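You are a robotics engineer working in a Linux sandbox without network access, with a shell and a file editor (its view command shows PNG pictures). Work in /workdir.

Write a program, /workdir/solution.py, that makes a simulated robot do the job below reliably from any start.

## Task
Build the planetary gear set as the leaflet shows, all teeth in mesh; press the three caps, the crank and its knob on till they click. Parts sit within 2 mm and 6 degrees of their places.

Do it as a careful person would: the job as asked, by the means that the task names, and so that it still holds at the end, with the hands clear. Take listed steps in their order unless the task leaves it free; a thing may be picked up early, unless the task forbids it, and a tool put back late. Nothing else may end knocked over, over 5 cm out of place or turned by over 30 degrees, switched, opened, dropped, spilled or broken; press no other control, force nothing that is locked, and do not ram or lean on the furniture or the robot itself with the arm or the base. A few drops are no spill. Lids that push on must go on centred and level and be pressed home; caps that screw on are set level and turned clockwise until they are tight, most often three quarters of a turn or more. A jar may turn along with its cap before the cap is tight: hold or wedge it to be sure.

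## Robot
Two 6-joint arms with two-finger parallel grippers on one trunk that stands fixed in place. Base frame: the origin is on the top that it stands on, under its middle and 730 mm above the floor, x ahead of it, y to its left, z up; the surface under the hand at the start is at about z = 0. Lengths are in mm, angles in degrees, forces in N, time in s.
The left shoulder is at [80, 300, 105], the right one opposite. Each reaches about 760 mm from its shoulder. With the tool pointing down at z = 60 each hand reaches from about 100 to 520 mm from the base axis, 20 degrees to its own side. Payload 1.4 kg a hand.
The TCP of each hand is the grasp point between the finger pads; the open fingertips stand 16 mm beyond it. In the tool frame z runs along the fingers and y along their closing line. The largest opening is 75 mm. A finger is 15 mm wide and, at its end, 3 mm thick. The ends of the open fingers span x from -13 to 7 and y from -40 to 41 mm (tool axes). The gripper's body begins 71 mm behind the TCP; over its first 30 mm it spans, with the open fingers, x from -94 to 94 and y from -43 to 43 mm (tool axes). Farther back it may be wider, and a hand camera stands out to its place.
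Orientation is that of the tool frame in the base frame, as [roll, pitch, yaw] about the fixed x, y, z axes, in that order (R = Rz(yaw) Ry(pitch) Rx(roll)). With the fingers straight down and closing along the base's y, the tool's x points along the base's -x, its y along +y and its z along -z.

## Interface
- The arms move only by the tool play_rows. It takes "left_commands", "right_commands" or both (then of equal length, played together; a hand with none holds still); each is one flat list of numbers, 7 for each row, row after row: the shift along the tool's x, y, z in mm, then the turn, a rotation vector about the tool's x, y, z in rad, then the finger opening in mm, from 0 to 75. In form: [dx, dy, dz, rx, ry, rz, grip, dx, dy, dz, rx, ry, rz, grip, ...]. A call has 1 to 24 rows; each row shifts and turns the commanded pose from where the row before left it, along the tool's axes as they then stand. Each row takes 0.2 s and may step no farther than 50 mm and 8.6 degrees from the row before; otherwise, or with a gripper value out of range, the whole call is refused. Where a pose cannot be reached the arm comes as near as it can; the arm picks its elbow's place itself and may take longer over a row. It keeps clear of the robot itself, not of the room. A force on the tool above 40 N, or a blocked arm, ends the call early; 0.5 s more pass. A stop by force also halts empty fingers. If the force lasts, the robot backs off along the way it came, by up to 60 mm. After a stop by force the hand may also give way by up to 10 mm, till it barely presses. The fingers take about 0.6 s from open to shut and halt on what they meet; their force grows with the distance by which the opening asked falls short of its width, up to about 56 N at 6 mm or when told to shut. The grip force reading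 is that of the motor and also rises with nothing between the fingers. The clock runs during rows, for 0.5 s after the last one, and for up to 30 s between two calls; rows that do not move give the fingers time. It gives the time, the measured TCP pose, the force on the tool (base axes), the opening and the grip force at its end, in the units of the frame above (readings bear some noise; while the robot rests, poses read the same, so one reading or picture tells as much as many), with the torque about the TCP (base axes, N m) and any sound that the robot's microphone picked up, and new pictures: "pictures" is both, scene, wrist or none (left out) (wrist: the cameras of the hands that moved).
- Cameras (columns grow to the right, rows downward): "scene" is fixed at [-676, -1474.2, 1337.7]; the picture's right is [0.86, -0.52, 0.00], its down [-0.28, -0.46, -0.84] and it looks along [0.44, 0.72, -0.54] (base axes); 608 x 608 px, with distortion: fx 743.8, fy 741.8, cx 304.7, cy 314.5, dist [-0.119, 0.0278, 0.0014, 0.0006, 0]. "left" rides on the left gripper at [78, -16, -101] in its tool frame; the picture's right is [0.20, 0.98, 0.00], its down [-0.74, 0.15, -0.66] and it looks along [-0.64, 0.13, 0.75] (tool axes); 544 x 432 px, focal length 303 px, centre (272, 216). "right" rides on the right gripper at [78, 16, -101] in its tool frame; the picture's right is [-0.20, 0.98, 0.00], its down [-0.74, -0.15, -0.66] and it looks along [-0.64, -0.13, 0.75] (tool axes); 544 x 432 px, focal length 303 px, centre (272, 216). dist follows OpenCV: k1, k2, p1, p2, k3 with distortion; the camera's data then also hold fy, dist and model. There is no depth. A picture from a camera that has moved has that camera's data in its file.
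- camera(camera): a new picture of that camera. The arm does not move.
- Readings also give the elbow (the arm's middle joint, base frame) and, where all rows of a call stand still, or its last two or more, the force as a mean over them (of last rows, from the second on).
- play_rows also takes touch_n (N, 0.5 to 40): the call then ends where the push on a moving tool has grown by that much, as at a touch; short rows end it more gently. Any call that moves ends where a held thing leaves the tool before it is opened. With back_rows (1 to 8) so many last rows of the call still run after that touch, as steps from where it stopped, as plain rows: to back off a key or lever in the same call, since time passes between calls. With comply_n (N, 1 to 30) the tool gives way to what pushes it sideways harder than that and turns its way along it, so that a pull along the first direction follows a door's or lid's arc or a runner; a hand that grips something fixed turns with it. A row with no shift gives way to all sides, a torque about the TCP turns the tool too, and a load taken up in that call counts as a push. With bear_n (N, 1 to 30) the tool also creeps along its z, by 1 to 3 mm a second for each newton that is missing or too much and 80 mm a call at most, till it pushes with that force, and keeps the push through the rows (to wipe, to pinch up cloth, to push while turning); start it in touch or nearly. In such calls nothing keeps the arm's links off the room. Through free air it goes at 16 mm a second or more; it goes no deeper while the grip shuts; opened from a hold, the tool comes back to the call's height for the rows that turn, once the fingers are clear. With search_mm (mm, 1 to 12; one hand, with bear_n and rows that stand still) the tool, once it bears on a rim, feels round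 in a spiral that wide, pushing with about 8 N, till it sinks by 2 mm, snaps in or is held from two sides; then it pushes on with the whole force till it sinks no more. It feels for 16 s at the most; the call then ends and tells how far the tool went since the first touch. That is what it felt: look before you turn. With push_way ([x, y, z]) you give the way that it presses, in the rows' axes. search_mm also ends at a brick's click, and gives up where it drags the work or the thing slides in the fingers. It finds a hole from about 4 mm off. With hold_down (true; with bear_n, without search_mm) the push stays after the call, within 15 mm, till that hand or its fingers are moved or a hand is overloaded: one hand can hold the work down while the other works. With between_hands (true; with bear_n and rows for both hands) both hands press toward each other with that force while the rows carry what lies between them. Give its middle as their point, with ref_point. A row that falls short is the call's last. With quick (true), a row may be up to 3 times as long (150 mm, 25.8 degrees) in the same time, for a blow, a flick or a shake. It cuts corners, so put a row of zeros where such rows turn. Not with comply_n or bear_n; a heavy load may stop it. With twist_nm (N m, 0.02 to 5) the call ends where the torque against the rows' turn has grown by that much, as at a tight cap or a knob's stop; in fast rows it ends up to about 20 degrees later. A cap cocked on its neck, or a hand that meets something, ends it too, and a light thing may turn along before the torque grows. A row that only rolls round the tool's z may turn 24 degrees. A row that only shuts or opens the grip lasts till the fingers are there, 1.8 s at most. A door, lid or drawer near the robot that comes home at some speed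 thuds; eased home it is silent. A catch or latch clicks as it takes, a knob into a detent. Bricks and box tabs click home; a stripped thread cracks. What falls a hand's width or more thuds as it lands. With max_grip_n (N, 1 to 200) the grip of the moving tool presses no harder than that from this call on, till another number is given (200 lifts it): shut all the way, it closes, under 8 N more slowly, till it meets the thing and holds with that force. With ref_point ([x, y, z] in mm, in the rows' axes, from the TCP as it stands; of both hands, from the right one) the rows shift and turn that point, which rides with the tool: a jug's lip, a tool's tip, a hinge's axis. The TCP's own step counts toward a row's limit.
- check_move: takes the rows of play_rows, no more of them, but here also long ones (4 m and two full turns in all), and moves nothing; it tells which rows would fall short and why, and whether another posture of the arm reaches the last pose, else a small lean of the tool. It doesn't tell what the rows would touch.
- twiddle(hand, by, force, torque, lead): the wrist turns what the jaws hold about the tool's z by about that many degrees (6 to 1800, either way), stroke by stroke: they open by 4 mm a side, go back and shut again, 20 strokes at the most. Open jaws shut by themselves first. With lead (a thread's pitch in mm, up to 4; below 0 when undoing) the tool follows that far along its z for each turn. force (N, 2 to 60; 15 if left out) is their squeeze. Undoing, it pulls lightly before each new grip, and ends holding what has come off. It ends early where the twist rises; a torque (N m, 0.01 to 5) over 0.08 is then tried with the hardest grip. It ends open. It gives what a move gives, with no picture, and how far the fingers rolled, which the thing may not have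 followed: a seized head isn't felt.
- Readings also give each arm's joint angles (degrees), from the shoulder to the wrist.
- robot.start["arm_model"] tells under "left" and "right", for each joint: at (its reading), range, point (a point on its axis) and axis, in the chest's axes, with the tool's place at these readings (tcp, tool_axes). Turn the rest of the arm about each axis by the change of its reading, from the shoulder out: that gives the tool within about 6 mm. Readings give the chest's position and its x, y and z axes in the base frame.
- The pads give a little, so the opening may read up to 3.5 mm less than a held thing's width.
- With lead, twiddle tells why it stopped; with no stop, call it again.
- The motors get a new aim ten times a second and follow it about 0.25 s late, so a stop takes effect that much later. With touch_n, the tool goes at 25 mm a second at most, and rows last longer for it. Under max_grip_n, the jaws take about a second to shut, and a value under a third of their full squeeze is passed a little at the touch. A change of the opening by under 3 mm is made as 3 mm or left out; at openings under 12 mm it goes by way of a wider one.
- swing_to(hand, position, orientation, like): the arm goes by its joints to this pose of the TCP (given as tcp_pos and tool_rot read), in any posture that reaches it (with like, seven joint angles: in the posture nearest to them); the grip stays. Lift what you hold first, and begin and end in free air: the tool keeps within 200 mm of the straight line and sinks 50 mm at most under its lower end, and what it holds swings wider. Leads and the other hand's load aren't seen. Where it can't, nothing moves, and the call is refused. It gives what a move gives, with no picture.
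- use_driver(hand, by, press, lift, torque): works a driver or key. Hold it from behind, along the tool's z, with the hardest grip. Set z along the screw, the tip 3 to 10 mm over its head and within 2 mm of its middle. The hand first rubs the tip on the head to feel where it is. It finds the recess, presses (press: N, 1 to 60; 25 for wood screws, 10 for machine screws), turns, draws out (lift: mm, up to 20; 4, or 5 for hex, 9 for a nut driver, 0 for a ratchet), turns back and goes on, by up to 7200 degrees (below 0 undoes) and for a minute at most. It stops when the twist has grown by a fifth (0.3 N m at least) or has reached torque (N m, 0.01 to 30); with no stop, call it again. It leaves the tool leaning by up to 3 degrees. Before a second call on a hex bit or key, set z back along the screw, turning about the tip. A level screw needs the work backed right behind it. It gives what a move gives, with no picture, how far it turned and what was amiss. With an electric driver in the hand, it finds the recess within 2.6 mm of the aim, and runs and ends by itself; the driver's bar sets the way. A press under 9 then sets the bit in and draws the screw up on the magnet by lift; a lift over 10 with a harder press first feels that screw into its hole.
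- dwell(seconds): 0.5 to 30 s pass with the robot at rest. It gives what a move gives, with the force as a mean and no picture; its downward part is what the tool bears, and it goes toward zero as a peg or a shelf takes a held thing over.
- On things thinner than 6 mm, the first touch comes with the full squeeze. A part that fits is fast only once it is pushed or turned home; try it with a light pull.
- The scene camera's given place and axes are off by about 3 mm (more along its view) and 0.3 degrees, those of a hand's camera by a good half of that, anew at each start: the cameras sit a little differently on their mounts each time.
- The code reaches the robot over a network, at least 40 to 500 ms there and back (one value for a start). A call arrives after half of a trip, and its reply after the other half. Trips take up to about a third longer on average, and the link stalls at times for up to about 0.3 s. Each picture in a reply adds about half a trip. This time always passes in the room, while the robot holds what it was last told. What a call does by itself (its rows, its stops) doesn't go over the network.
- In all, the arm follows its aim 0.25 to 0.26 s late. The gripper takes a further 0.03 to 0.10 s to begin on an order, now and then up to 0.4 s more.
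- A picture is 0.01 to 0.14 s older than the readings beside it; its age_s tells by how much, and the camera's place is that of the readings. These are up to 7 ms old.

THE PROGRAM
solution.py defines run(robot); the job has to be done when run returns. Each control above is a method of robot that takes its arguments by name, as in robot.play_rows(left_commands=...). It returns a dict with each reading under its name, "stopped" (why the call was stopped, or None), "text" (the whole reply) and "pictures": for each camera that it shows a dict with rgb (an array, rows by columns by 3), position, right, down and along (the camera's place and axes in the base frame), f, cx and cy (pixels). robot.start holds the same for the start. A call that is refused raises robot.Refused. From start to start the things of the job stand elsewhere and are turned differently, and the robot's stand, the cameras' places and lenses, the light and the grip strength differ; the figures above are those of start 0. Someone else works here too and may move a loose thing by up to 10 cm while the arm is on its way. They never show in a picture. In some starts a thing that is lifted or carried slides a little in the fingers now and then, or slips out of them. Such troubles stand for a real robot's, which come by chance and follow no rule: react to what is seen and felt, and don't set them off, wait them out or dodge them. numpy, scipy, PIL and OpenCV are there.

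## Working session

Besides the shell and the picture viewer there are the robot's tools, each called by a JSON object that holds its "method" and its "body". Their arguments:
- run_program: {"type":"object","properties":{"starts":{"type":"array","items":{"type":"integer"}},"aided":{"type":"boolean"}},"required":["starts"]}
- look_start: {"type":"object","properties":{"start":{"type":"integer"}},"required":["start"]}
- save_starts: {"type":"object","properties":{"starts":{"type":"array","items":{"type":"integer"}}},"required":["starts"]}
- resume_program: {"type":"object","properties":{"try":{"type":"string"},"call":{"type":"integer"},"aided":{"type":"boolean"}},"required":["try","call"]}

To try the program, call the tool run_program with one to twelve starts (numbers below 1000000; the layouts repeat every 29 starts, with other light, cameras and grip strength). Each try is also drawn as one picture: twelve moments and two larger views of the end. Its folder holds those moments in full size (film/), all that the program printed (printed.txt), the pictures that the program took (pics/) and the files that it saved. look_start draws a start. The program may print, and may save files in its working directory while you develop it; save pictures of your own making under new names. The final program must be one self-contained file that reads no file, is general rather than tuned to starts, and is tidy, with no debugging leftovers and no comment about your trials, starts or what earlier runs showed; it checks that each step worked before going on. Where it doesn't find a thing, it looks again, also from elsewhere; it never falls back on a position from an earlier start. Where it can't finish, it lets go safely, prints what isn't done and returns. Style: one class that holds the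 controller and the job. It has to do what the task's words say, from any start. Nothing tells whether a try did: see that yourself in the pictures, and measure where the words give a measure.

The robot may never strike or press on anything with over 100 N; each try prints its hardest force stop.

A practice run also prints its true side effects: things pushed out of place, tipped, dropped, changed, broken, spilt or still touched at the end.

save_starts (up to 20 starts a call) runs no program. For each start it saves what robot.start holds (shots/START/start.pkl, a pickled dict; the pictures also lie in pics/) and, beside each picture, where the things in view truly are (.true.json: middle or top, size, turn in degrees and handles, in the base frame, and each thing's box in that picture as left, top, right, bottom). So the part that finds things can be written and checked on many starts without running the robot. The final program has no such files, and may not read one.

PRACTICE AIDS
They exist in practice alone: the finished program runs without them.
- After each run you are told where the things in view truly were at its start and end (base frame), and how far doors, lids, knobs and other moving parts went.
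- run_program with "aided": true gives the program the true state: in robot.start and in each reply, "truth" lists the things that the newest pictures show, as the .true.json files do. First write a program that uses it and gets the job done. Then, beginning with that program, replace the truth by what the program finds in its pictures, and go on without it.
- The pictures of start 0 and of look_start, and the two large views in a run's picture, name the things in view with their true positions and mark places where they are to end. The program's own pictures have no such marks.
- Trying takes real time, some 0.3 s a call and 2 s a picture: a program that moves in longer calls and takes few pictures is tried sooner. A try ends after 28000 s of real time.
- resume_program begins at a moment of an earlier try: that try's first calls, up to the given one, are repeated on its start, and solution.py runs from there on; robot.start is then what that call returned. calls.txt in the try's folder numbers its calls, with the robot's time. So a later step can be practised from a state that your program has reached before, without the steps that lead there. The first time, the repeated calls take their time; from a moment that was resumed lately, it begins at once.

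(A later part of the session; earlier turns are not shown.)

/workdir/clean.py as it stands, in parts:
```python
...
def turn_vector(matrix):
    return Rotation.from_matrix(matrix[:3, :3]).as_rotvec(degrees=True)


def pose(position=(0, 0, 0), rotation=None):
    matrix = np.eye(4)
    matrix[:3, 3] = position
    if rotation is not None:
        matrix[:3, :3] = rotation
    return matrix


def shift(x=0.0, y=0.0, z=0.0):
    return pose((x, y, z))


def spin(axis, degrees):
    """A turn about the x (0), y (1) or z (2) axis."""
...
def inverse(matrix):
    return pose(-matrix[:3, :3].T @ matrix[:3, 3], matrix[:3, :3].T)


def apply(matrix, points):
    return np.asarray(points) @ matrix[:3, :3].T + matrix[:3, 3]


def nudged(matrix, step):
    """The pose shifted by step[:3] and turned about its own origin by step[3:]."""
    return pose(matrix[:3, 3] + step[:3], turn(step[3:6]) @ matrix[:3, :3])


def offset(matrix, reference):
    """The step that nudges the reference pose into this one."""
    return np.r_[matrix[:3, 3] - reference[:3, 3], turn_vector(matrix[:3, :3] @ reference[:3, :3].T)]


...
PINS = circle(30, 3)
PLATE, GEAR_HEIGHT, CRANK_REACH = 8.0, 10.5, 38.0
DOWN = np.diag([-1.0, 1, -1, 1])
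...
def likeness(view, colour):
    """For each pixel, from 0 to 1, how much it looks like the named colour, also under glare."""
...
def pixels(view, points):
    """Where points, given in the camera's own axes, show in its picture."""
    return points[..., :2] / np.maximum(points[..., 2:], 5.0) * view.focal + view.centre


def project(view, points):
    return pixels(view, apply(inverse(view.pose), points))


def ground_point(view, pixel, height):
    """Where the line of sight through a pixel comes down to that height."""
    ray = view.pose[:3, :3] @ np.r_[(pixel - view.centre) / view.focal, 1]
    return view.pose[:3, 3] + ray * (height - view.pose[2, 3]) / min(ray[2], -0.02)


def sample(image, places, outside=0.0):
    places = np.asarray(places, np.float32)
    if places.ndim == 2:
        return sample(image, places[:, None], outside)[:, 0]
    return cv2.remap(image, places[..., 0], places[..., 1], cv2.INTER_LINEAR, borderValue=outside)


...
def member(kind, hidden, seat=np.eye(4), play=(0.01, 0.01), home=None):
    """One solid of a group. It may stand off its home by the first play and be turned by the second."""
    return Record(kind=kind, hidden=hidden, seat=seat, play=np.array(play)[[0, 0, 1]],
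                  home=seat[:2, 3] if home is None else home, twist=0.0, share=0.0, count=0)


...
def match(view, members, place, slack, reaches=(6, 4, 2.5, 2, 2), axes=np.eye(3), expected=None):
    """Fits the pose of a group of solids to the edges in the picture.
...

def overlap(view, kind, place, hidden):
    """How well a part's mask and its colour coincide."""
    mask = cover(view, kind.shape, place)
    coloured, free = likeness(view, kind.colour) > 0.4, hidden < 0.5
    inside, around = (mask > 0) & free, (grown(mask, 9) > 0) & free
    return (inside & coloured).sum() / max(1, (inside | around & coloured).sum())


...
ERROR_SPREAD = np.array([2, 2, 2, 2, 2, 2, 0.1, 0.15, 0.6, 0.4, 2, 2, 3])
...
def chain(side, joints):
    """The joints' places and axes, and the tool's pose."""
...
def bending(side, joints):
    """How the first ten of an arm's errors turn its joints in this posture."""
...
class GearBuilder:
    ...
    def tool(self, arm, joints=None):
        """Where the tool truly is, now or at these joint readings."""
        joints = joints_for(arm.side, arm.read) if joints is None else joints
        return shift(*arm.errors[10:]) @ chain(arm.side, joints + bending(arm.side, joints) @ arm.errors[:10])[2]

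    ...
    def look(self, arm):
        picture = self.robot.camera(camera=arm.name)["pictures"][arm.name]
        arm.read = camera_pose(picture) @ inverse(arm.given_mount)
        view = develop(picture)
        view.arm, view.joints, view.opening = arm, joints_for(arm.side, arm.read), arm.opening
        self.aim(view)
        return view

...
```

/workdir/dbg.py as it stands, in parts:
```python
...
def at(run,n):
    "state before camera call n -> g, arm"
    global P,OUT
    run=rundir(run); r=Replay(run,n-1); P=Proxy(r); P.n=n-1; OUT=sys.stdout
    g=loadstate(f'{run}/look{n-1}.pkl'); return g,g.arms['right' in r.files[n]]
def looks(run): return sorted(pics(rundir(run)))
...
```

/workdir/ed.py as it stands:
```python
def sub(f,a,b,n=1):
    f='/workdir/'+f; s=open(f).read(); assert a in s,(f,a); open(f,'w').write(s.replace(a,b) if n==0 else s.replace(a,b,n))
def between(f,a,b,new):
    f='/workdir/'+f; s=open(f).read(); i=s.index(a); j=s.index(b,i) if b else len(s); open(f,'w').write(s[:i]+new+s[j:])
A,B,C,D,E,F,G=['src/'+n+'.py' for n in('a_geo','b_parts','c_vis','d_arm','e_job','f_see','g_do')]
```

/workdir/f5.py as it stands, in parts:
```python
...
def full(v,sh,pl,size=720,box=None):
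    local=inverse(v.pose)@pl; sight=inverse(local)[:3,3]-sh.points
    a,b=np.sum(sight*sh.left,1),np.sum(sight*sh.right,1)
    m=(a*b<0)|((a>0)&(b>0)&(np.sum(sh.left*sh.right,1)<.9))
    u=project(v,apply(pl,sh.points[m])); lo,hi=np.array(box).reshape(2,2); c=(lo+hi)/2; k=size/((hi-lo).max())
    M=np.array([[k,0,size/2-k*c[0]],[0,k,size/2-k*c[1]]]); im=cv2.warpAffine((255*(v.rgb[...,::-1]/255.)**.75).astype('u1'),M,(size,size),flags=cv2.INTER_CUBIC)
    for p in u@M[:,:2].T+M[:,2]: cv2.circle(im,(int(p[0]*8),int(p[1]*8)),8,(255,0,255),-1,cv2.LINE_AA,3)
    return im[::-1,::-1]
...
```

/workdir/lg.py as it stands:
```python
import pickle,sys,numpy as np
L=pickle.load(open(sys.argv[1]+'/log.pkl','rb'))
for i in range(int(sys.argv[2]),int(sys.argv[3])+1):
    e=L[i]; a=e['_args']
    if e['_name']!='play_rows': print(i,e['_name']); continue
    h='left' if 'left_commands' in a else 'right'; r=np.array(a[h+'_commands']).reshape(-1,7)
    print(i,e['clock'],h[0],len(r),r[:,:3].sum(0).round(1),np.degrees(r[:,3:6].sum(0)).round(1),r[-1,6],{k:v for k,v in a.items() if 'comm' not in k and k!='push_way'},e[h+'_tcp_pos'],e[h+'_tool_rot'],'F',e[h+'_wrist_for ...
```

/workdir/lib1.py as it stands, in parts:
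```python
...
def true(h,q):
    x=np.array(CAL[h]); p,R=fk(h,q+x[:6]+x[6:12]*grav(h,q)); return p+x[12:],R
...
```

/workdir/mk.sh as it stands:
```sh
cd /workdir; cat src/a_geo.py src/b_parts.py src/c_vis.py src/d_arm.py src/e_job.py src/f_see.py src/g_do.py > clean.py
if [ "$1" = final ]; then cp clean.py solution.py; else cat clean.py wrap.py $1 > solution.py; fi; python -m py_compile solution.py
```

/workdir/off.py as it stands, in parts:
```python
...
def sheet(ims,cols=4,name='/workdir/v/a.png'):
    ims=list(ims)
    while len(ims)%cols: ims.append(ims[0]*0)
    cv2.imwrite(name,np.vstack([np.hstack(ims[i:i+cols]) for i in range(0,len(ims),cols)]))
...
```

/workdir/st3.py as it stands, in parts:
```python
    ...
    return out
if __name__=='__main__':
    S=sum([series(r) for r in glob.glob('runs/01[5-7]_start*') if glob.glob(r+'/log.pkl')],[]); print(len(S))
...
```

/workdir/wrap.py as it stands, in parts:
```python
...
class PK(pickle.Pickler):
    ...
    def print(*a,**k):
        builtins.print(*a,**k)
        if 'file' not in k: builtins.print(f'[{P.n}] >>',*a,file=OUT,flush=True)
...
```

{"method": "resume_program", "body": {"try": "017_start3", "call": 263}}

```text
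start 3: the program ran to its end; ended at 351 s after 10 calls; force stops 0; side effects: pg sun is still touched; picture: runs/018_start3/film.png
truly, at the start (base frame, mm): gear base middle [401.0, 70.0, 18.0], turned -81.0 degrees; ring gear middle [433.0, 229.0, 6.0], turned -87.0 degrees; planet gear middle [333.0, -41.0, 6.0], turned -138.0 degrees; planet gear middle [398.0, -196.0, 6.0], turned 162.0 degrees; planet gear middle [335.0, -111.0, 6.0], turned -157.0 degrees; sun gear middle [185.0, -93.0, 21.0], turned 114.0 degrees; planet carrier middle [418.0, -69.0, 4.0], turned 126.0 degrees; pin cap middle [295.0, -214.0, 6.0], turned -144.0 degrees; pin cap middle [476.0, -154.0, 6.0], turned -86.0 degrees; pin cap middle [390.0, -142.0, 6.0], turned 164.0 degrees; crank arm middle [258.0, -121.0, 9.0], turned 113.0 degrees; crank knob middle [277.0, 123.0, 7.0], turned 152.0 degrees; vise head middle [390.0, -305.0, 23.0], turned -98.0 degrees; square stem middle [485.0, -330.0, 60.0], turned -90.0 degrees; brass sleeve middle [400.0, -375.0, 18.0], turned -82.0 degrees; rotary crank middle [317.0, -319.0, 12.0], turned -80.0 degrees
truly, at the end (base frame, mm): gear base middle [399.0, 71.0, 18.0], turned -81.0 degrees; ring gear middle [399.0, 71.0, 15.0], turned -62.0 degrees; planet gear middle [388.0, 43.0, 15.0], turned 80.0 degrees; planet gear middle [429.0, 76.0, 15.0], turned 167.0 degrees; planet gear middle [381.0, 95.0, 15.0], turned -38.0 degrees; sun gear middle [398.0, 74.0, 50.0], turned 13.0 degrees; planet carrier middle [418.0, -69.0, 4.0], turned 126.0 degrees; pin cap middle [295.0, -214.0, 6.0], turned -144.0 degrees; pin cap middle [476.0, -154.0, 6.0], turned -86.0 degrees; pin cap middle [390.0, -142.0, 6.0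], turned 164.0 degrees; crank arm middle [258.0, -121.0, 9.0], turned 113.0 degrees; crank knob middle [277.0, 123.0, 7.0], turned 152.0 degrees; knurled nut middle [320.0, -400.0, 7.0], turned 90.0 degrees; jaw shaft middle [305.0, -530.0, 24.0], turned 90.0 degrees; rotary crank middle [317.0, -319.0, 12.0], turned -80.0 degrees; brass sleeve middle [400.0, -375.0, 18.0], turned -82.0 degrees
```

```bash
cd /workdir && cat runs/018_start3/dev.txt; python pic.py 4 2 18.3 264: 267: 270: 273: 2>&1 | tail -1; cat runs/018_start3/calls.txt | tail -12 | cut -c1-100
```

```text
[253 0]   load [ 0.01 -0.02 -0.02 -0.18 -0.27 -0.09] 0.94/94  [ 0.66 -0.26 -0.4 ]
[253 0]   set (397.2,69.5,-0.2 h8.6 t0.4) 0.90/134 0.90/330 0.85/57 0.69/123 0.77/82 [28.4, -139.5, 133.2, 7.5] 
[253 0] stuck [ 0.06  0.08 16.98 -0.48 -0.72 -0.35] [-0.9  1.2  3.6]
[255 343]   press 3 F [1.67, -1.3, 7.37] peak [ 0.2 -0.2 -0.1] after [ 0.1 -0.2  0.3  0.  -0.1 -0. ] 
[256 343]   load [-0.01 -0.06 -0.02 -0.2  -0.12 -0.16] 0.91/90  [ 0.68 -0.23 -0.45]
[256 343]   set (397.0,69.4,-0.2 h8.6 t0.4) 0.89/133 0.92/335 0.85/56 0.72/124 0.77/83 [28.5, -139.5, 133.4, 7.4] 
[256 343] 3 [ 0.12  0.09 17.   -0.47 -1.11 -0.2 ] [-2.5  2.5  2. ]
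[258 346]   press 6 F [0.77, -0.85, 9.68] peak [ 0.5  0.4 -0.9] after [ 0.4  0.1  0.4 -0.  -0.2  0. ] 
[259 346]   load [ 0.04 -0.02  0.07 -0.    0.37  0.09] 0.93/93  [ 0.64 -0.2  -0.44]
[259 346]   set (397.2,69.6,-0.2 h8.6 t0.4) 0.89/136 0.91/332 0.88/57 0.71/119 0.77/84 [28.5, -139.3, 133.4, 7.4] 
[259 346] 6 [ 0.1   0.35 16.88 -0.09 -1.21 -0.34] [ 1.7 -0.8  5. ]
[261 351]   press 10 F [-1.64, 1.08, 12.79] peak [ 0.  -0.3 -1.3] after [ 0.1 -0.4  0.3  0.   0.1 -0.1] 
[262 351]   load [ 0.    0.05 -0.04  0.13 -0.1   0.15] 0.94/94  [ 0.63 -0.16 -0.47]
[262 351]   set (397.3,69.8,-0.2 h8.6 t0.4) 0.89/133 0.90/329 0.86/56 0.71/121 0.75/82 [28.5, -139.3, 133.5, 7.4] 
[262 351] 10 [ 0.14  0.42 16.94 -0.11 -1.06 -0.51] [ 3.7 -3.   4.3]
[262 351] END cpu 3
262 337.8 s play_rows
263 339.1 s play_rows
264 339.2 s camera
265 341.6 s play_rows
266 342.6 s play_rows
267 342.7 s camera
268 345.2 s play_rows
269 346.5 s play_rows
270 346.6 s camera
271 349.3 s play_rows
272 350.7 s play_rows
273 350.8 s camera
```

```bash
cd /workdir && cat > t1.py <<'E'
from dbg import *
import dbg
for run,ns in (('17.3',(225,232,236,241,244,253,271,298)),('17.3',(70,73,78,81,95)),('17.3',(325,328,333,335,368)),('17.5',(270,275,280,285,290)),('17.6',(260,265,270,275,280))):
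  for n in ns:
    n=max(k for k in looks(run) if k<=n)
    g,arm=at(run,n); dbg.OUT=open('/dev/null','w')
    v=g.look(arm)
    if arm.held: part=arm.held; place=v.tool@arm.in_hand
    else: part=min(g.loose,key=lambda p:math.dist(p.pose[:2,3],v.tool[:2,3])); place=part.pose
    f=match(v,[member(part.kind,v.hand)],place,(8,8,8,2,2,8),(6,4,2.5,2,2,2))
    C=np.linalg.inv(f.information+np.diag([1e-4]*3+[.25]*2+[.01]))
    print(run,n,part.kind.name,'held' if arm.held else 'table','world',offset(f.pose,place),'sd',np.sqrt(np.diag(C))[:3],'in tool',(inverse(v.tool)@f.pose)[:3,3],'tool z %.1f'%v.tool[2,3],f.count)
  print()
E
python t1.py; python lg.py runs/017_start3 232 241 | cut -c1-200
```

```text
17.3 225 sun gear table world [ 0.22  2.33  0.58 -1.43  0.76  0.4 ] sd [0.34 0.24 0.93] in tool [-3.19  0.87 78.17] tool z 78.8 147
17.3 232 sun gear table world [ 0.33 -0.39  1.32 -1.15  0.93 -0.17] sd [0.29 0.21 0.65] in tool [-3.26 -0.26 43.99] tool z 45.3 136
17.3 236 sun gear table world [-0.78 -0.95  1.52 -1.2   0.97 -0.29] sd [0.26 0.2  0.56] in tool [-0.76 -0.06 29.6 ] tool z 31.1 111
17.3 241 sun gear held world [-1.38 -0.39  1.27 -1.45  1.   -1.66] sd [0.24 0.18 0.48] in tool [-1.    0.22 29.44] tool z 76.5 96
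17.3 244 sun gear held world [-0.41  0.93  1.96 -1.38 -0.13  0.01] sd [0.17 0.3  0.54] in tool [-0.54  0.21 28.25] tool z 84.0 89
17.3 253 sun gear held world [-0.39  0.54  1.25 -0.89  0.81 -0.  ] sd [0.15 0.3  0.55] in tool [-0.89  0.15 29.15] tool z 63.2 94
17.3 271 sun gear held world [-0.4   0.09  1.13 -0.64 -0.86 -0.01] sd [0.31 0.07 0.5 ] in tool [-1.03  0.31 29.27] tool z 80.2 99
17.3 298 sun gear held world [-0.64 -0.22  1.19  0.63 -0.2   0.26] sd [0.28 0.14 0.52] in tool [-0.94  0.45 28.94] tool z 81.7 96

17.3 70 planet gear table world [ 0.38 -0.23  0.19 -0.41  0.2  -0.01] sd [0.28 0.22 0.55] in tool [-1.11 -0.77 32.52] tool z 32.7 143
17.3 73 planet gear table world [ 0.86  0.39  0.77 -0.46 -0.02 -0.08] sd [0.27 0.21 0.46] in tool [-1.78 -0.17 18.63] tool z 19.4 144
17.3 78 planet gear held world [ 0.21  0.38  0.59  0.24 -0.43 -0.1 ] sd [0.3  0.25 0.52] in tool [-1.41  0.25 18.28] tool z 60.7 106
17.3 81 planet gear held world [ 0.24  1.78  2.01  2.23 -0.37  0.02] sd [0.09 0.38 0.52] in tool [ 0.15 -0.04 16.64] tool z 70.2 107
17.3 95 planet gear held world [ 0.03  0.87  1.17  1.11  0.12 -0.1 ] sd [0.09 0.39 0.53] in tool [-0.52  0.05 17.42] tool z 59.4 102

17.3 325 planet carrier table world [ 0.78 -0.43 -0.53 -0.4  -0.2  -0.32] sd [0.65 0.41 0.71] in tool [-26.79  -0.63  36.11] tool z 30.4 94
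17.3 328 planet carrier table world [ 0.6  -0.75 -0.11 -0.59 -0.11 -0.42] sd [0.84 0.48 0.77] in tool [-29.15  -1.06  22.83] tool z 17.4 67
17.3 333 planet carrier held world [-0.44 -0.45  0.26 -0.14  0.18 -0.07] sd [0.63 0.46 0.62] in tool [-28.37  -0.1   21.93] tool z 63.2 47
17.3 335 planet carrier held world [-0.08 -0.23  0.12 -0.15  0.09 -0.24] sd [0.29 0.67 0.56] in tool [-28.48  -0.11  22.12] tool z 86.0 48
17.3 368 planet carrier held world [ 0.08 -0.14  0.11  0.21  0.18  0.23] sd [0.3  0.76 0.66] in tool [-28.59  -0.19  22.19] tool z 62.9 42

17.5 268 sun gear table world [-0.18 -0.42 -0.01 -0.01  0.97 -0.05] sd [0.24 0.28 0.65] in tool [-3.28 -0.15 31.65] tool z 31.6 104
17.5 274 sun gear held world [ 0.07  0.04  0.21  0.23 -0.77  0.34] sd [0.14 0.3  0.53] in tool [-3.4  -0.37 31.01] tool z 86.4 93
17.5 278 sun gear held world [-0.11  0.15  0.16 -0.06  0.36 -0.4 ] sd [0.14 0.3  0.52] in tool [-3.33 -0.45 31.01] tool z 63.9 96
17.5 278 sun gear held world [-0.11  0.15  0.16 -0.06  0.36 -0.4 ] sd [0.14 0.3  0.52] in tool [-3.33 -0.45 31.01] tool z 63.9 96
17.5 287 sun gear held world [-0.03  0.11  0.13  0.27 -0.28 -0.07] sd [0.15 0.29 0.52] in tool [-3.33 -0.43 31.05] tool z 63.8 92

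17.6 260 sun gear table world [ 0.61  1.18 -2.76 -0.55  0.64  0.35] sd [0.25 0.28 0.7 ] in tool [-4.22  0.38 47.8 ] tool z 45.0 139
17.6 263 sun gear table world [ 0.55  1.57 -2.25 -0.55  0.22 -0.2 ] sd [0.25 0.28 0.65] in tool [-4.86 -0.13 32.82] tool z 30.6 109
17.6 270 sun gear held world [ 0.74  0.97 -2.86 -0.79  0.91  0.32] sd [0.21 0.25 0.55] in tool [-4.2  -0.19 34.52] tool z 73.7 93
17.6 272 sun gear held world [-0.39  0.77 -1.85 -0.82 -0.62 -0.02] sd [0.18 0.3  0.61] in tool [-3.99 -0.22 34.22] tool z 86.3 91
17.6 276 sun gear held world [-0.78  1.08 -2.46 -0.84  0.11  0.21] sd [0.18 0.3  0.59] in tool [-4.28 -0.16 34.53] tool z 65.8 90

232 camera
233 305.3 l 1 [-1.  -0.1 -0. ] [-0.   0.   0.1] 28.6 {} [183.5, -95.2, 47.2] [-179.7, -0.6, -153.3] F [-0.2, 0.8, -0.4] 28.9 0.0  
234 306.5 l 3 [-0.5  0.4 11.7] [0.  0.  0.2] 28.6 {'touch_n': 10} [183.9, -93.7, 36.2] [180.0, -0.6, -153.8] F [0.3, -0.1, 0.8] 28.9 0.0  
235 307.4 l 1 [ 0.7 -0.8  2.7] [ 0.3  0.  -0.3] 28.6 {} [184.3, -95.2, 33.0] [-179.6, -0.6, -153.4] F [0.3, -1.4, 1.3] 28.9 0.1  
236 camera
237 308.7 l 1 [ 0.8  0.2 -0.7] [-0.1  0.   0.1] 28.6 {} [183.5, -94.6, 32.3] [-179.7, -0.6, -153.4] F [0.8, -1.2, -0.1] 28.9 0.2  
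238 309.7 l 1 [0. 0. 0.] [0. 0. 0.] 0.0 {} [183.8, -95.2, 32.3] [-179.6, -0.6, -153.4] F [0.2, -0.6, -0.3] 13.7 56.2  
239 311.6 l 6 [  0.5  -0.5 -45.1] [0. 0. 0.] 0.0 {} [183.5, -93.9, 72.4] [179.8, -0.6, -153.4] F [-0.2, 0.5, -1.5] 13.7 56.0  
240 312.4 l 1 [ 0.4 -1.4 -5. ] [0.6 0.  0. ] 0.0 {} [184.4, -94.9, 78.6] [-179.7, -0.7, -153.3] F [-2.4, 2.4, -1.0] 13.7 55.8  
241 camera
```

```bash
cd /workdir; cat > t1.py <<'E'
from dbg import *
import dbg
ims=[]
for run,n in (('17.3',6),('17.3',236),('17.3',253),('17.5',8),('17.5',268),('17.6',293),('17.6',276),('17.7',35)):
    n=max(k for k in looks(run) if k<=n)
    g,arm=at(run,n); dbg.OUT=open('/dev/null','w')
    v=g.look(arm); c=ground_point(v,v.centre+[0,-40],0)
    X,Y=np.meshgrid(np.arange(400)*.75-150+c[0],np.arange(400)*.75-150+c[1])
    im=sample(v.image,project(v,np.dstack([X,Y,0*X]))); ims.append(np.clip(im*1.2,0,255).astype('u1')[::-1,:,::-1])
sheet(ims)
E
python t1.py
```

```text
(no output)
```

View /workdir/v/a.png

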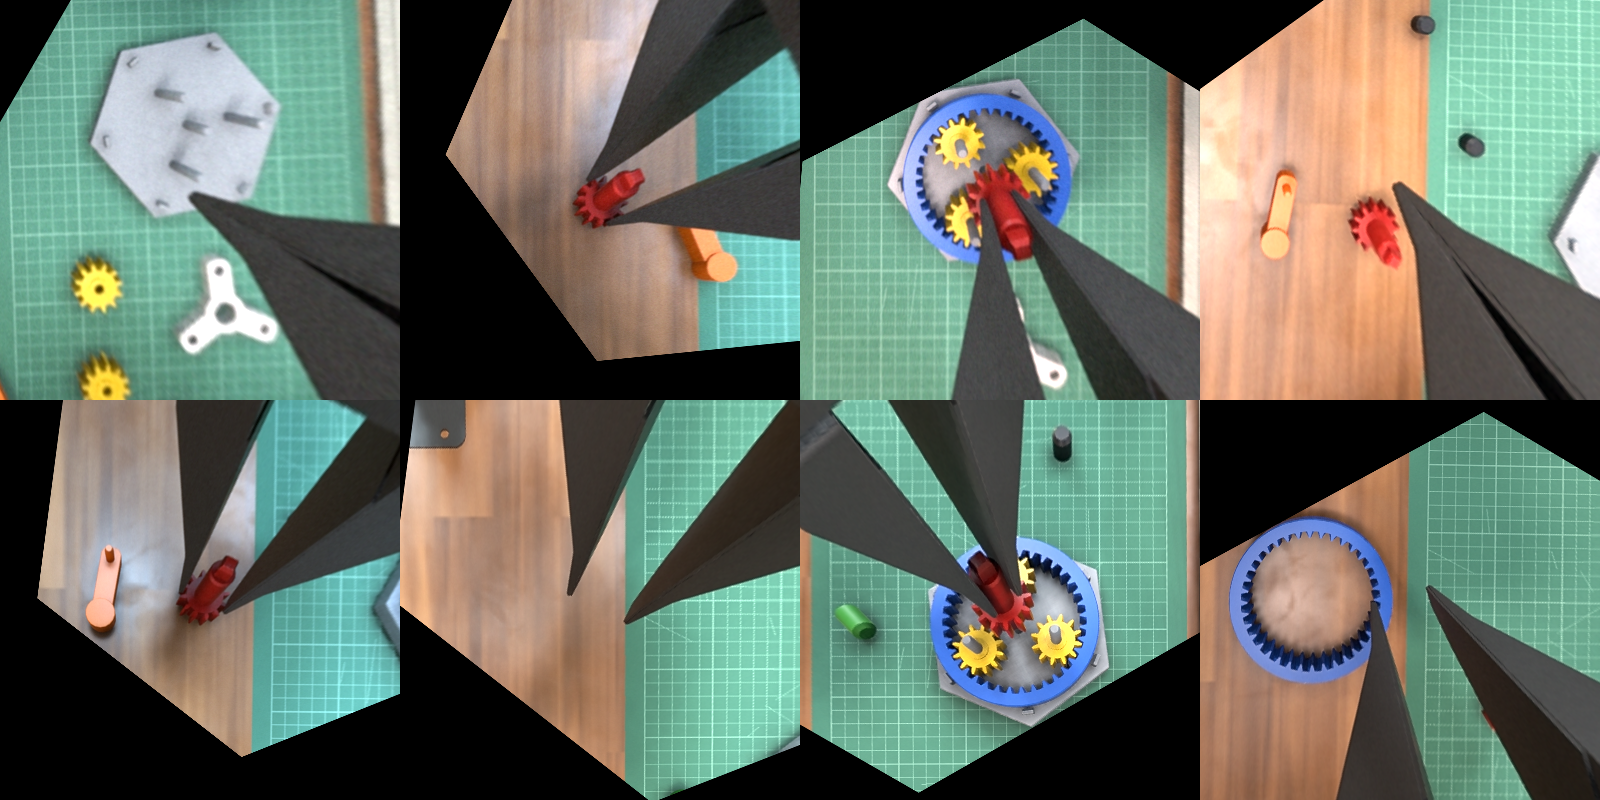

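```bash
cd /workdir && python - <<'E'
import json,glob,collections
D=collections.defaultdict(list)
for f in glob.glob('shots/*/pics/*scene.true.json'):
    d=json.load(open(f))
    for t in (d if isinstance(d,list) else d.get('things',d)):
        if 'middle' in t: D[t['name'] if 'name' in t else t.get('thing')].append((t['middle'][0],t['middle'][2],tuple(t.get('size',()))))
for k,v in D.items():
    if any(w in k for w in('gear','cap','crank a','knob','carrier')): print(k,collections.Counter((x>250,z) for x,z,s in v),collections.Counter(s for x,z,s in v).most_common(2))
E
```

```text
(no output)
```

```bash
cd /workdir && ls shots | head -3; ls shots/1 shots/1/pics; head -c 700 $(ls shots/1/*/*.true.json shots/1/*.true.json 2>/dev/null | head -1)
```

```text
0
1
10
shots/1:
pics
start.pkl

shots/1/pics:
000_left.json
000_left.png
000_left.true.json
000_right.json
000_right.png
000_right.true.json
000_scene.json
000_scene.png
000_scene.true.json
{"time_s": 0.0, "things": [{"name": "gear base", "centre": [360.0, 40.0, 18.0], "size": [121.0, 140.0, 36.0], "yaw": -90.0, "tilt": 0, "foot_top_z": [0.0, 36.0]}, {"name": "ring gear", "centre": [332.0, 255.0, 6.0], "size": [112.0, 112.0, 11.0], "yaw": -102.0, "tilt": 0, "foot_top_z": [0.0, 11.0], "box": [120, 0, 322, 90]}, {"name": "planet gear", "centre": [328.0, -229.0, 6.0], "size": [34.0, 34.0, 12.0], "yaw": 12.0, "tilt": 0, "foot_top_z": [0.0, 12.0]}, {"name": "planet gear", "centre": [340.0, 139.0, 6.0], "size": [34.0, 34.0, 12.0], "yaw": 7.0, "tilt": 0, "foot_top_z": [0.0, 12.0]}, {"name": "planet gear", "centre": [188.0, 4.0, 6.0], "size": [34.0, 34.0, 12.0], "yaw": -13.0, "tilt": 0
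```

```bash
cd /workdir && python - <<'E'
import json,glob,collections
D=collections.defaultdict(list)
for f in glob.glob('shots/*/pics/*scene.true.json'):
    for t in json.load(open(f))['things']:
        if 'centre' in t: D[t['name']].append((t['centre'][0],(t['centre'][2],)+tuple(t.get('foot_top_z',())),tuple(t.get('size',()))))
for k,v in D.items():
    if any(w in k for w in('gear','cap','crank a','knob','carrier')): print(k,dict(collections.Counter((x>250,z) for x,z,s in v)),collections.Counter(s for x,z,s in v).most_common(2))
E
cat > grid.py <<'E'
from dbg import *
import dbg
def match_grid(view,yaw,dbgim=None):
    camera=view.pose
    grey=np.log(view.image.sum(axis=2)+20)
    clean=((likeness(view,'mat')>0.5)&(view.hidden<0.5)).astype(np.uint8)
    centre=ground_point(view,view.centre-[0,30],0)
    cells=np.moveaxis(np.indices((300,300,1)),0,-1)[:,:,0]-[150.,150,0]
    for it in range(3):
        axes=shift(*centre)@spin(2,yaw)
        world=apply(axes,cells); local=apply(inverse(camera),world); spots=pixels(view,local)
        mask=cv2.erode((sample(clean.astype(np.float32),spots)>0.5).astype(np.uint8)*(local[...,2]>30),np.ones((5,5),np.uint8)).astype(np.float32)
        flat=sample(grey,spots); lines=np.clip(flat-cv2.blur(flat*mask,(10,10))/(cv2.blur(mask,(10,10))+1e-3),-.15,.15)*mask
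        rows=[]
        for k in range(2):
            wave=np.exp(-2j*np.pi*cells[...,k]/10)
            tiles=(lines*wave).reshape(15,20,15,20).sum(axis=(1,3)); full=mask.reshape(15,20,15,20).mean(axis=(1,3))
            power=np.sqrt((lines**2).reshape(15,20,15,20).sum(axis=(1,3))*400)+1e-6
            good=(full>0.7)&(np.abs(tiles)/power>0.15)
            miss=-np.angle(tiles*np.conj(tiles[good].sum()))*10/2/np.pi
            pts=world.reshape(15,20,15,20,3).mean(axis=(1,3))[good]; ray=pts-camera[:3,3]
            n=axes[:3,k]-np.outer(ray@axes[:3,k]/ray[:,2],[0,0,1])
            rows.append(np.c_[n,np.radians(np.cross(ray,n)),miss[good],np.linalg.norm(ray,axis=1)])
            if dbgim is not None and it==0: dbgim.append(cv2.applyColorMap((miss*25+128).clip(0,255).astype('u1'),cv2.COLORMAP_JET).repeat(14,0).repeat(14,1)*good.repeat(14,0).repeat(14,1)[...,None])
        rows=np.vstack(rows)
        if len(rows)<12: return None
        A,b,d=rows[:,:6],rows[:,6],rows[:,7]; step=np.zeros(6); sd=0.12*d/150
        for soft in (20,8,4,2,2):
            w=1/sd**2/(1+((b+A@step)/(soft*sd))**2)**2
            N=A.T*w@A; step=-np.linalg.solve(N+np.diag([.01,.01,.02,.5,.5,.5]),A.T*w@b)
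        camera=nudged(camera,step)
    r=b+A@step
    return Record(pose=camera,n=len(b),res=np.median(np.abs(r))*1.48,inl=np.mean(np.abs(r)<3*sd),sd=np.sqrt(np.diag(np.linalg.inv(N+np.eye(6)*1e-4))))
if __name__=='__main__':
  for run in sys.argv[1:]:
    yaw=0
    for n in looks(run)[:14:2]+looks(run)[14::4]:
        g,arm=at(run,n); dbg.OUT=open('/dev/null','w')
        v=g.look(arm); t=time.process_time(); f=match_grid(v,yaw)
        if f: print(run,n,arm.name[0],v.tool[:3,3].round(),offset(f.pose,v.pose)[2:],f.n,'res %.2f inl %.2f'%(f.res,f.inl),f.sd[2:5],'t %.2f'%(time.process_time()-t))
        else: print(run,n,None)
E
python grid.py 17.3
```

```text
gear base {(True, (18.0, 0.0, 36.0)): 27, (False, (18.0, 0.0, 36.0)): 2} [((121.0, 140.0, 36.0), 29)]
ring gear {(True, (6.0, 0.0, 11.0)): 28, (False, (6.0, 0.0, 11.0)): 1} [((112.0, 112.0, 11.0), 29)]
planet gear {(True, (6.0, 0.0, 12.0)): 58, (False, (6.0, 0.0, 12.0)): 26} [((34.0, 34.0, 12.0), 84)]
sun gear {(False, (21.0, 0.0, 41.0)): 10, (True, (21.0, 0.0, 41.0)): 18} [((34.0, 34.0, 41.0), 28)]
planet carrier {(True, (4.0, 0.0, 8.0)): 17, (False, (4.0, 0.0, 8.0)): 11} [((70.0, 62.0, 8.0), 28)]
pin cap {(True, (6.0, 0.0, 12.0)): 58, (False, (6.0, 0.0, 12.0)): 24} [((14.0, 14.0, 12.0), 82)]
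crank arm {(True, (9.0, 0.0, 18.0)): 17, (False, (9.0, 0.0, 18.0)): 12} [((56.0, 20.0, 18.0), 29)]
crank knob {(True, (7.0, 0.0, 15.0)): 21, (False, (7.0, 0.0, 15.0)): 7} [((15.0, 15.0, 20.0), 28)]
17.3 2 None
17.3 6 l [311.  76. 160.] [6.54 1.37 1.44 0.72] 187 res 2.34 inl 0.33 [0.45 0.07 0.09] t 0.10
17.3 10 l [209. 164. 160.] [-3.57  0.81 -0.68 -1.95] 150 res 0.19 inl 0.89 [0.32 0.04 0.06] t 0.09
17.3 14 None
17.3 18 r [ 385. -215.  161.] [ 1.   -0.36  1.09  3.36] 95 res 0.19 inl 1.00 [0.44 0.1  0.09] t 0.09
17.3 22 r [171. -54. 160.] [-29.16   2.34  -3.24   1.5 ] 76 res 0.93 inl 0.55 [0.83 0.14 0.16] t 0.09
17.3 26 r [ 194. -282.  160.] [1.29 0.65 1.04 3.66] 57 res 0.17 inl 0.98 [1.13 0.17 0.15] t 0.09
17.3 30 l [480. 246.  64.] [-0.17 -0.43  0.08  0.68] 71 res 0.16 inl 0.93 [0.18 0.07 0.06] t 0.09
17.3 46 l [432. 107.  71.] [-0.75  0.37 -0.11  0.47] 73 res 0.14 inl 0.99 [0.25 0.07 0.09] t 0.09
17.3 65 None
17.3 81 l [387.  43.  70.] [-0.57 -0.01 -0.22  0.15] 133 res 0.15 inl 0.99 [0.07 0.03 0.03] t 0.10
17.3 113 l [ 333. -113.   68.] [-2.48  0.32  0.06  0.31] 112 res 0.10 inl 0.98 [0.1  0.05 0.07] t 0.09
17.3 138 l [378.  95.  73.] [-0.23 -0.09 -0.46  0.17] 169 res 0.14 inl 0.99 [0.07 0.02 0.03] t 0.09
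17.3 170 r [ 391. -201.   32.] [-2.03 -0.4  -0.31  0.2 ] 28 res 0.20 inl 0.89 [0.24 0.09 0.05] t 0.09
17.3 186 None
17.3 225 None
17.3 244 l [395.  71.  84.] [ 0.13 -0.07 -0.41  0.2 ] 157 res 0.18 inl 0.99 [0.1  0.03 0.04] t 0.10
17.3 276 l [395.  71.  64.] [ 0.47  0.22 -0.29  0.31] 128 res 0.12 inl 0.99 [0.08 0.03 0.03] t 0.09
17.3 314 l [395.  71.  75.] [ 0.79  0.21 -0.1   0.14] 52 res 0.14 inl 1.00 [0.52 0.09 0.13] t 0.09
17.3 333 r [395. -85.  63.] [-1.01  0.   -0.4   0.29] 107 res 0.15 inl 0.98 [0.13 0.03 0.04] t 0.09
17.3 352 r [385.  41.  87.] [-0.65  0.11 -0.49  0.22] 135 res 0.11 inl 0.99 [0.11 0.03 0.03] t 0.09
17.3 368 r [383.  41.  63.] [-0.74 -0.05 -0.43  0.04] 35 res 0.13 inl 0.94 [0.28 0.08 0.06] t 0.10
17.3 409 r [385.  40.  81.] [-0.14  0.09 -0.41  0.1 ] 122 res 0.14 inl 0.98 [0.12 0.03 0.02] t 0.10
17.3 426 r [ 384. -145.   60.] [-1.14  0.05 -0.51  0.02] 154 res 0.23 inl 0.95 [0.1  0.03 0.03] t 0.10
17.3 445 r [ 470. -155.   60.] [-0.49  0.56 -0.53  0.15] 120 res 0.16 inl 0.99 [0.12 0.06 0.06] t 0.07
17.3 462 r [375.  93.  85.] [-1.67  0.36  0.01  0.09] 155 res 0.18 inl 0.99 [0.07 0.04 0.05] t 0.10
```

```bash
cd /workdir && cat > e1.py <<'E'
exec(open('ed.py').read())
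sub(C,'''def overlap(view, kind, place, hidden):''','''def match_grid(view, yaw):
    """Fits the pose of the mat's printed grid, which tells the camera's height and lean very closely.

    The picture is laid flat and cut into tiles; in each, the lines must have the same phase.
    """
    brightness = np.log(view.image.sum(axis=2) + 20)
    mat = np.float32((likeness(view, "mat") > 0.5) & (view.hidden < 0.5))
    place = pose(ground_point(view, view.centre - [0, 30], 0)) @ spin(2, yaw)
    cells = np.moveaxis(np.indices((360, 360, 1)), 0, -1)[:, :, 0] - [180.0, 180, 0]

    def tiles(values):
        return values.reshape(18, 20, 18, 20, -1).mean(axis=(1, 3)).reshape(18 * 18, -1)

    for reach in (30, 90, 400):
        spots = project(view, apply(place, cells))
        mask, flat = cv2.erode(np.floor(sample(mat, spots)), np.ones((5, 5))), sample(brightness, spots)
        lines = mask * np.clip(flat - cv2.blur(flat * mask, (10, 10)) / (cv2.blur(mask, (10, 10)) + 1e-3), -0.15, 0.15)
        waves = tiles(lines[..., None] * np.exp(-2j * np.pi * cells[..., :2] / GRID_PITCH))
        tile, way = np.nonzero((tiles(mask) > 0.7) & (np.abs(waves) > 0.15 * np.sqrt(tiles(lines ** 2))))
        points, across = apply(place, tiles(cells)[tile]), place[:3, way].T
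        rays = points - view.pose[:3, 3]
        across = across - np.outer(np.sum(rays * across, axis=1) / (rays @ place[:3, 2]), place[:3, 2])
        slopes = np.c_[across, np.radians(np.cross(points - place[:3, 3], across))]
        paired = (np.linalg.norm(points[:, None] - points, axis=2) < reach) & (way[:, None] == way)
        one, other = np.nonzero(np.triu(paired, 1))
        if min(np.bincount(way, minlength=2)) < 6 or len(one) < 10:
            return None
        found = np.angle(waves[tile, way][other] / waves[tile, way][one]) * GRID_PITCH / (2 * np.pi)
        slopes, step = slopes[one] - slopes[other], np.zeros(6)
        noise = np.hypot(*np.linalg.norm(rays, axis=1)[[one, other]]) / 1200
        for softness in (20, 8, 4, 2, 2):
            weights = noise ** -2 / (1 + ((found - slopes @ step) / (softness * noise)) ** 2) ** 2
            normal = slopes.T * weights @ slopes * len(tile) / len(one) / 2
            step = np.linalg.solve(normal + np.diag([1, 1, 0.02, 0.5, 0.5, 0.05]),
                                   slopes.T * weights @ found * len(tile) / len(one) / 2)
        place = nudged(place, step)
    if np.mean(np.abs(found - slopes @ step) < 3 * noise) < 0.75:
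        return None
    flat = np.diag([0, 0, 1, 1, 1, 1])
    return Record(pose=place, information=flat @ normal @ flat, pull=np.zeros(6), count=len(tile))


def overlap(view, kind, place, hidden):''')
sub(B,'PLATE, GEAR_HEIGHT, CRANK_REACH = 8.0, 10.5, 38.0','PLATE, GEAR_HEIGHT, CRANK_REACH, GRID_PITCH = 8.0, 10.5, 38.0, 10.0')
E
python e1.py; sh mk.sh; cat > grid.py <<'E'
from dbg import *
import dbg
out={}
for run in sys.argv[1:]:
    L=looks(run); rows=[]
    g0,_=at(run,L[15])
    for n in L:
        g,arm=at(run,n); dbg.OUT=open('/dev/null','w')
        if n<30:
            for a,b in zip(g.arms,g0.arms): a.errors,a.mount=b.errors,b.mount
        v=g.look(arm); t=time.process_time(); f=match_grid(v,0)
        if f:
            rows.append(dict(n=n,side=arm.side,joints=v.joints,rel=inverse(v.pose)@f.pose,info=f.information,mount=arm.mount,given=arm.given_mount,errors=arm.errors,held=arm.held is not None,count=f.count))
        if n<32 or not f: print(run,n,arm.name[0],v.tool[:3,3].round(),f and (f.pose[2,3].round(1),turn_vector(f.pose),f.count),'t %.2f'%(time.process_time()-t)) if n<32 else print(n,end=' ')
    print(len(rows),'of',len(L))
    pickle.dump(rows,open(f'/tmp/grid_{run}.pkl','wb'))
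E
(python grid.py 17.3 > /tmp/g3 & python grid.py 17.5 >/tmp/g5 & python grid.py 17.6 > /tmp/g6 & python grid.py 17.7 > /tmp/g7; wait); cat /tmp/g3 /tmp/g6; tail -n1 /tmp/g5 /tmp/g7; nproc
```

```text
17.3 2 l [353. 363. 160.] None t 0.06
17.3 4 l [381. 216. 162.] (np.float64(0.2), array([-0.03, -0.16, -0.55]), 113) t 0.14
17.3 6 l [310.  77. 161.] (np.float64(2.0), array([-0.54,  0.05, -0.57]), 238) t 0.10
17.3 8 l [170.  55. 160.] (np.float64(3.1), array([-0.98,  0.32, -0.57]), 94) t 0.09
17.3 10 l [209. 166. 160.] (np.float64(0.8), array([-0.48,  0.11, -0.31]), 189) t 0.09
17.3 12 l [193. 285. 160.] (np.float64(-0.3), array([ 0.05,  0.11, -0.33]), 94) t 0.12
17.3 14 l [245. 432. 160.] None t 0.05
17.3 16 r [ 347. -367.  161.] None t 0.06
17.3 18 r [ 382. -223.  162.] (np.float64(0.6), array([ 0.39,  0.46, -0.15]), 108) t 0.13
17.3 20 r [310. -84. 159.] (np.float64(2.5), array([ 0.26,  0.41, -0.2 ]), 242) t 0.12
17.3 22 r [174. -61. 162.] (np.float64(4.6), array([ 0.25,  0.6 , -0.23]), 98) t 0.13
17.3 24 r [ 208. -172.  162.] (np.float64(3.1), array([ 0.29,  0.52, -0.43]), 137) t 0.10
17.3 26 r [ 190. -287.  162.] (np.float64(2.4), array([-0.2 ,  0.35, -0.57]), 82) t 0.09
17.3 28 r [ 240. -434.  162.] None t 0.04
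17.3 30 l [480. 246.  64.] (np.float64(-0.5), array([ 0.31, -0.05, -0.69]), 58) t 0.09
65 70 73 78 166 173 177 180 186 190 199 220 225 232 236 70 of 89
17.6 2 l [354. 368. 160.] None t 0.05
17.6 4 l [384. 220. 163.] (np.float64(-0.2), array([ 0.08,  0.24, -0.2 ]), 100) t 0.09
17.6 6 l [314.  79. 160.] (np.float64(1.6), array([-0.39,  0.2 , -0.19]), 242) t 0.15
17.6 8 l [175.  55. 161.] (np.float64(3.7), array([-0.81,  0.52, -0.22]), 160) t 0.13
17.6 10 l [213. 172. 162.] (np.float64(1.1), array([-0.35,  0.25,  0.06]), 252) t 0.14
17.6 12 l [196. 290. 160.] (np.float64(-0.3), array([ 0.31, -0.11,  0.03]), 113) t 0.12
17.6 14 l [243. 439. 161.] None t 0.05
17.6 16 r [ 356. -363.  161.] (np.float64(0.5), array([-1.35, -2.34, -0.49]), 18) t 0.10
17.6 18 r [ 384. -215.  164.] (np.float64(0.4), array([0.23, 0.35, 0.47]), 99) t 0.09
17.6 20 r [309. -76. 161.] (np.float64(2.6), array([0.54, 0.47, 0.35]), 252) t 0.10
17.6 22 r [171. -53. 160.] (np.float64(5.5), array([0.9 , 0.86, 0.48]), 138) t 0.09
17.6 24 r [ 209. -166.  162.] (np.float64(2.5), array([0.54, 0.52, 0.15]), 246) t 0.13
17.6 26 r [ 195. -284.  162.] (np.float64(1.6), array([-0.04,  0.3 ,  0.06]), 153) t 0.10
17.6 28 r [ 247. -433.  160.] None t 0.04
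17.6 30 l [454. 228.  64.] (np.float64(1.6), array([ 0.51, -0.16, -0.25]), 50) t 0.08
297 299 309 312 324 338 353 84 of 94
==> /tmp/g5 <==
45 126 129 134 145 148 155 164 175 179 183 187 203 261 265 268 271 401 404 410 422 425 429 431 437 445 453 470 485 488 491 493 496 78 of 114

==> /tmp/g7 <==
48 53 62 76 15 of 22
2
```

```bash
cd /workdir && cat > gfit.py <<'E'
import pickle,sys
exec(open('clean.py').read())
from scipy.optimize import least_squares
np.set_printoptions(precision=2,suppress=True,linewidth=200,sign=' ')
names='j1 j2 j3 j4 j5 j6 s2 s3 s4 s5 dx dy dz mx my mz mrx mry mrz tx ty yaw scale'.split()
def seen(r,p):
    j=r['joints']; rel=r['rel'].copy(); rel[:3,3]*=1+p[22]/100
    return spin(0,p[19])@spin(1,p[20])@shift(*p[10:13])@chain(r['side'],j+r['B']@p[:10])[2]@nudged(r['mount'],p[13:19])@rel
def miss(r,p):
    m=seen(r,p); return np.r_[m[2,3],turn_vector(m[:3,:3]@spin(2,-p[21])[:3,:3])]
for run in sys.argv[1:]:
  R0=pickle.load(open(f'/tmp/grid_{run}.pkl','rb'))
  for side in (1,-1):
    R=[r for r in R0 if r['side']==side and r['count']>50]
    if len(R)<15: continue
    for r in R: r['B']=bending(side,r['joints'])
    for tag,extra in (('base',{}),('scale',{22:2}),('mount',{13:1.5,14:1.5,15:1.5,16:.3,17:.3,18:.3}),('tilt',{19:.5,20:.5}),('all',{22:2,13:1.5,14:1.5,15:1.5,16:.3,17:.3,18:.3,19:.5,20:.5})):
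        sp=np.r_[ERROR_SPREAD,np.full(10,1e-3)]; sp[21]=2
        for k,v in extra.items(): sp[k]=v
        f=lambda p: np.concatenate([miss(r,p)/[.3,.1,.1,.1] for r in R]+[p/sp])
        p0=np.r_[R[-1]['errors'],np.zeros(10)]; s=least_squares(f,p0,loss='soft_l1',f_scale=2,max_nfev=12,x_scale=sp); M=np.array([miss(r,s.x) for r in R])
        print(run,side,len(R),tag,'rms',M.std(0),'cost %.0f'%s.cost,s.x[:13] if tag in('base','all') else '',' '.join(f'{names[k]} {s.x[k]:.2f}' for k in extra))
    print('   was',R[-1]['errors'])
E
python gfit.py 17.3 17.6 17.5
```

```text
17.3 1 29 base rms [ 1.08  0.21  0.06  0.09] cost 161 [-0.68 -0.61 -3.28 -0.3   0.8  -3.58  0.05  0.69  1.31  1.39  0.    0.    0.8 ] 
17.3 1 29 scale rms [ 1.06  0.21  0.06  0.09] cost 161  scale -0.63
17.3 1 29 mount rms [ 0.69  0.19  0.06  0.09] cost 133  mx -12.59 my 0.01 mz -0.44 mrx -0.09 mry -0.21 mrz 0.08
17.3 1 29 tilt rms [ 0.21  0.1   0.06  0.09] cost 47  tx 0.12 ty -0.79
17.3 1 29 all rms [ 0.17  0.07  0.04  0.09] cost 28 [ 0.12  0.3   0.08 -0.18  0.2  -1.7   0.04  0.09  0.88  0.24 -0.   -0.   -0.64] scale -0.29 mx -0.46 my -0.08 mz 0.12 mrx -0.20 mry -0.21 mrz 0.05 tx 0.00 ty -0.90
   was [ 0.29 -0.84 -1.14  0.27  0.66 -1.93  0.07  0.23  1.03 -0.23 -0.32 -2.39 -1.46]
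17.3 -1 30 base rms [ 0.77  0.15  0.07  0.1 ] cost 113 [-0.51 -0.5  -1.03 -0.54 -0.11 -4.11  0.04  0.48  0.28  1.08 -0.    0.    4.1 ] 
17.3 -1 30 scale rms [ 0.7   0.15  0.07  0.1 ] cost 95  scale 1.92
17.3 -1 30 mount rms [ 0.75  0.15  0.07  0.11] cost 108  mx -0.23 my -0.02 mz -0.57 mrx 0.12 mry 0.03 mrz -0.07
17.3 -1 30 tilt rms [ 0.25  0.1   0.06  0.1 ] cost 47  tx -0.20 ty -0.54
17.3 -1 30 all rms [ 0.23  0.08  0.05  0.11] cost 38 [-0.41 -0.06  0.94  0.01 -0.77 -4.03  0.03  0.05  0.38  0.48  0.   -0.    0.23] scale -0.04 mx 0.43 my -0.28 mz -0.02 mrx 0.19 mry -0.01 mrz -0.04 tx -0.15 ty -0.62
   was [-0.6  -0.73  0.15  0.69 -0.2  -3.93  0.08  0.07  0.1   0.18  0.29  2.88  1.46]
17.6 1 21 base rms [ 0.94  0.33  0.08  0.1 ] cost 130 [ 0.4  -0.46  0.17 -1.27  3.85  0.25  0.06  0.05 -0.52 -0.18 -0.    0.    1.28] 
17.6 1 21 scale rms [ 0.89  0.33  0.08  0.1 ] cost 127  scale -0.94
17.6 1 21 mount rms [ 0.9   0.31  0.1   0.1 ] cost 126  mx -1.97 my 0.41 mz -0.09 mrx 0.22 mry 0.03 mrz 0.02
17.6 1 21 tilt rms [ 0.24  0.05  0.07  0.12] cost 30  tx -0.14 ty -1.11
17.6 1 21 all rms [ 0.24  0.04  0.07  0.12] cost 29 [ 0.19  0.33  0.19 -0.97  3.06 -0.57  0.06  0.02 -0.01  0.01 -0.    0.   -0.44] scale 0.12 mx 0.35 my 0.00 mz 0.09 mrx -0.07 mry 0.00 mrz 0.01 tx -0.14 ty -1.14
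   was [ 0.75 -1.22 -0.87 -0.03  3.31 -0.25  0.1   0.07  0.37 -0.31 -0.16  0.09 -5.09]
17.6 -1 48 base rms [ 1.52  0.4   0.14  0.12] cost 512 [ 0.32 -0.1   0.53 -0.38  2.27  3.7   0.01 -0.13  0.84  0.27 -0.   -0.   -2.13] 
17.6 -1 48 scale rms [ 1.52  0.4   0.14  0.12] cost 509  scale -0.52
17.6 -1 48 mount rms [ 1.53  0.4   0.11  0.12] cost 500  mx -1.51 my -0.23 mz 0.83 mrx 0.13 mry 0.06 mrz 0.07
17.6 -1 48 tilt rms [ 0.21  0.09  0.11  0.12] cost 90  tx 0.03 ty -1.34
17.6 -1 48 all rms [ 0.2   0.08  0.09  0.12] cost 76 [ 0.28  0.62  0.3  -1.2   1.32  3.29  0.03  0.1   0.88  0.51 -0.01 -0.   -0.64] scale -0.18 mx -0.72 my 0.10 mz 0.06 mrx 0.13 mry 0.04 mrz 0.04 tx 0.03 ty -1.33
   was [ 0.8  -0.31  1.67 -0.2   2.01  3.55  0.03 -0.34  0.92  0.87  0.18  0.35 -1.91]
17.5 1 37 base rms [ 0.49  0.18  0.07  0.11] cost 108 [ 0.71 -0.48  1.05  1.9   1.8   3.82  0.04 -0.01  0.63  0.97 -0.    0.    0.82] 
17.5 1 37 scale rms [ 0.48  0.18  0.07  0.11] cost 106  scale -0.45
17.5 1 37 mount rms [ 0.48  0.18  0.07  0.11] cost 107  mx -0.07 my -0.16 mz -0.14 mrx -0.02 mry -0.07 mrz -0.05
17.5 1 37 tilt rms [ 0.21  0.06  0.06  0.11] cost 50  tx -0.13 ty -0.75
17.5 1 37 all rms [ 0.21  0.05  0.06  0.11] cost 46 [ 0.26  0.21  0.81  2.    1.33  3.1   0.04  0.02  0.55  0.73  0.   -0.    0.3 ] scale 0.10 mx 0.02 my 0.20 mz -0.06 mrx -0.05 mry -0.10 mrz -0.07 tx -0.15 ty -0.78
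   was [ 1.17 -0.74  0.26  3.08  1.57  3.28  0.07 -0.04  0.27  0.52 -0.19  0.61 -2.67]
17.5 -1 28 base rms [ 1.59  0.36  0.11  0.1 ] cost 279 [-0.73 -0.59  0.49  2.52  0.28 -3.92  0.06  0.26  0.38  0.33 -0.   -0.    3.3 ] 
17.5 -1 28 scale rms [ 1.59  0.36  0.11  0.1 ] cost 279  scale 0.45
17.5 -1 28 mount rms [ 1.58  0.36  0.11  0.1 ] cost 277  mx -0.33 my -1.55 mz -0.65 mrx 0.00 mry -0.05 mrz 0.05
17.5 -1 28 tilt rms [ 0.3   0.09  0.14  0.11] cost 65  tx -0.21 ty -1.08
17.5 -1 28 all rms [ 0.3   0.05  0.13  0.11] cost 53 [-0.02  0.58  1.43  2.54 -0.54 -3.19  0.03  0.09  0.46  0.2   0.01 -0.    0.87] scale 0.08 mx -0.14 my -0.52 mz -0.20 mrx 0.12 mry -0.09 mrz -0.01 tx -0.18 ty -1.14
   was [-0.58 -0.29  1.36  3.68  0.09 -3.32  0.04 -0.11  0.3  -0.05  0.2  -0.66 -1.29]
```

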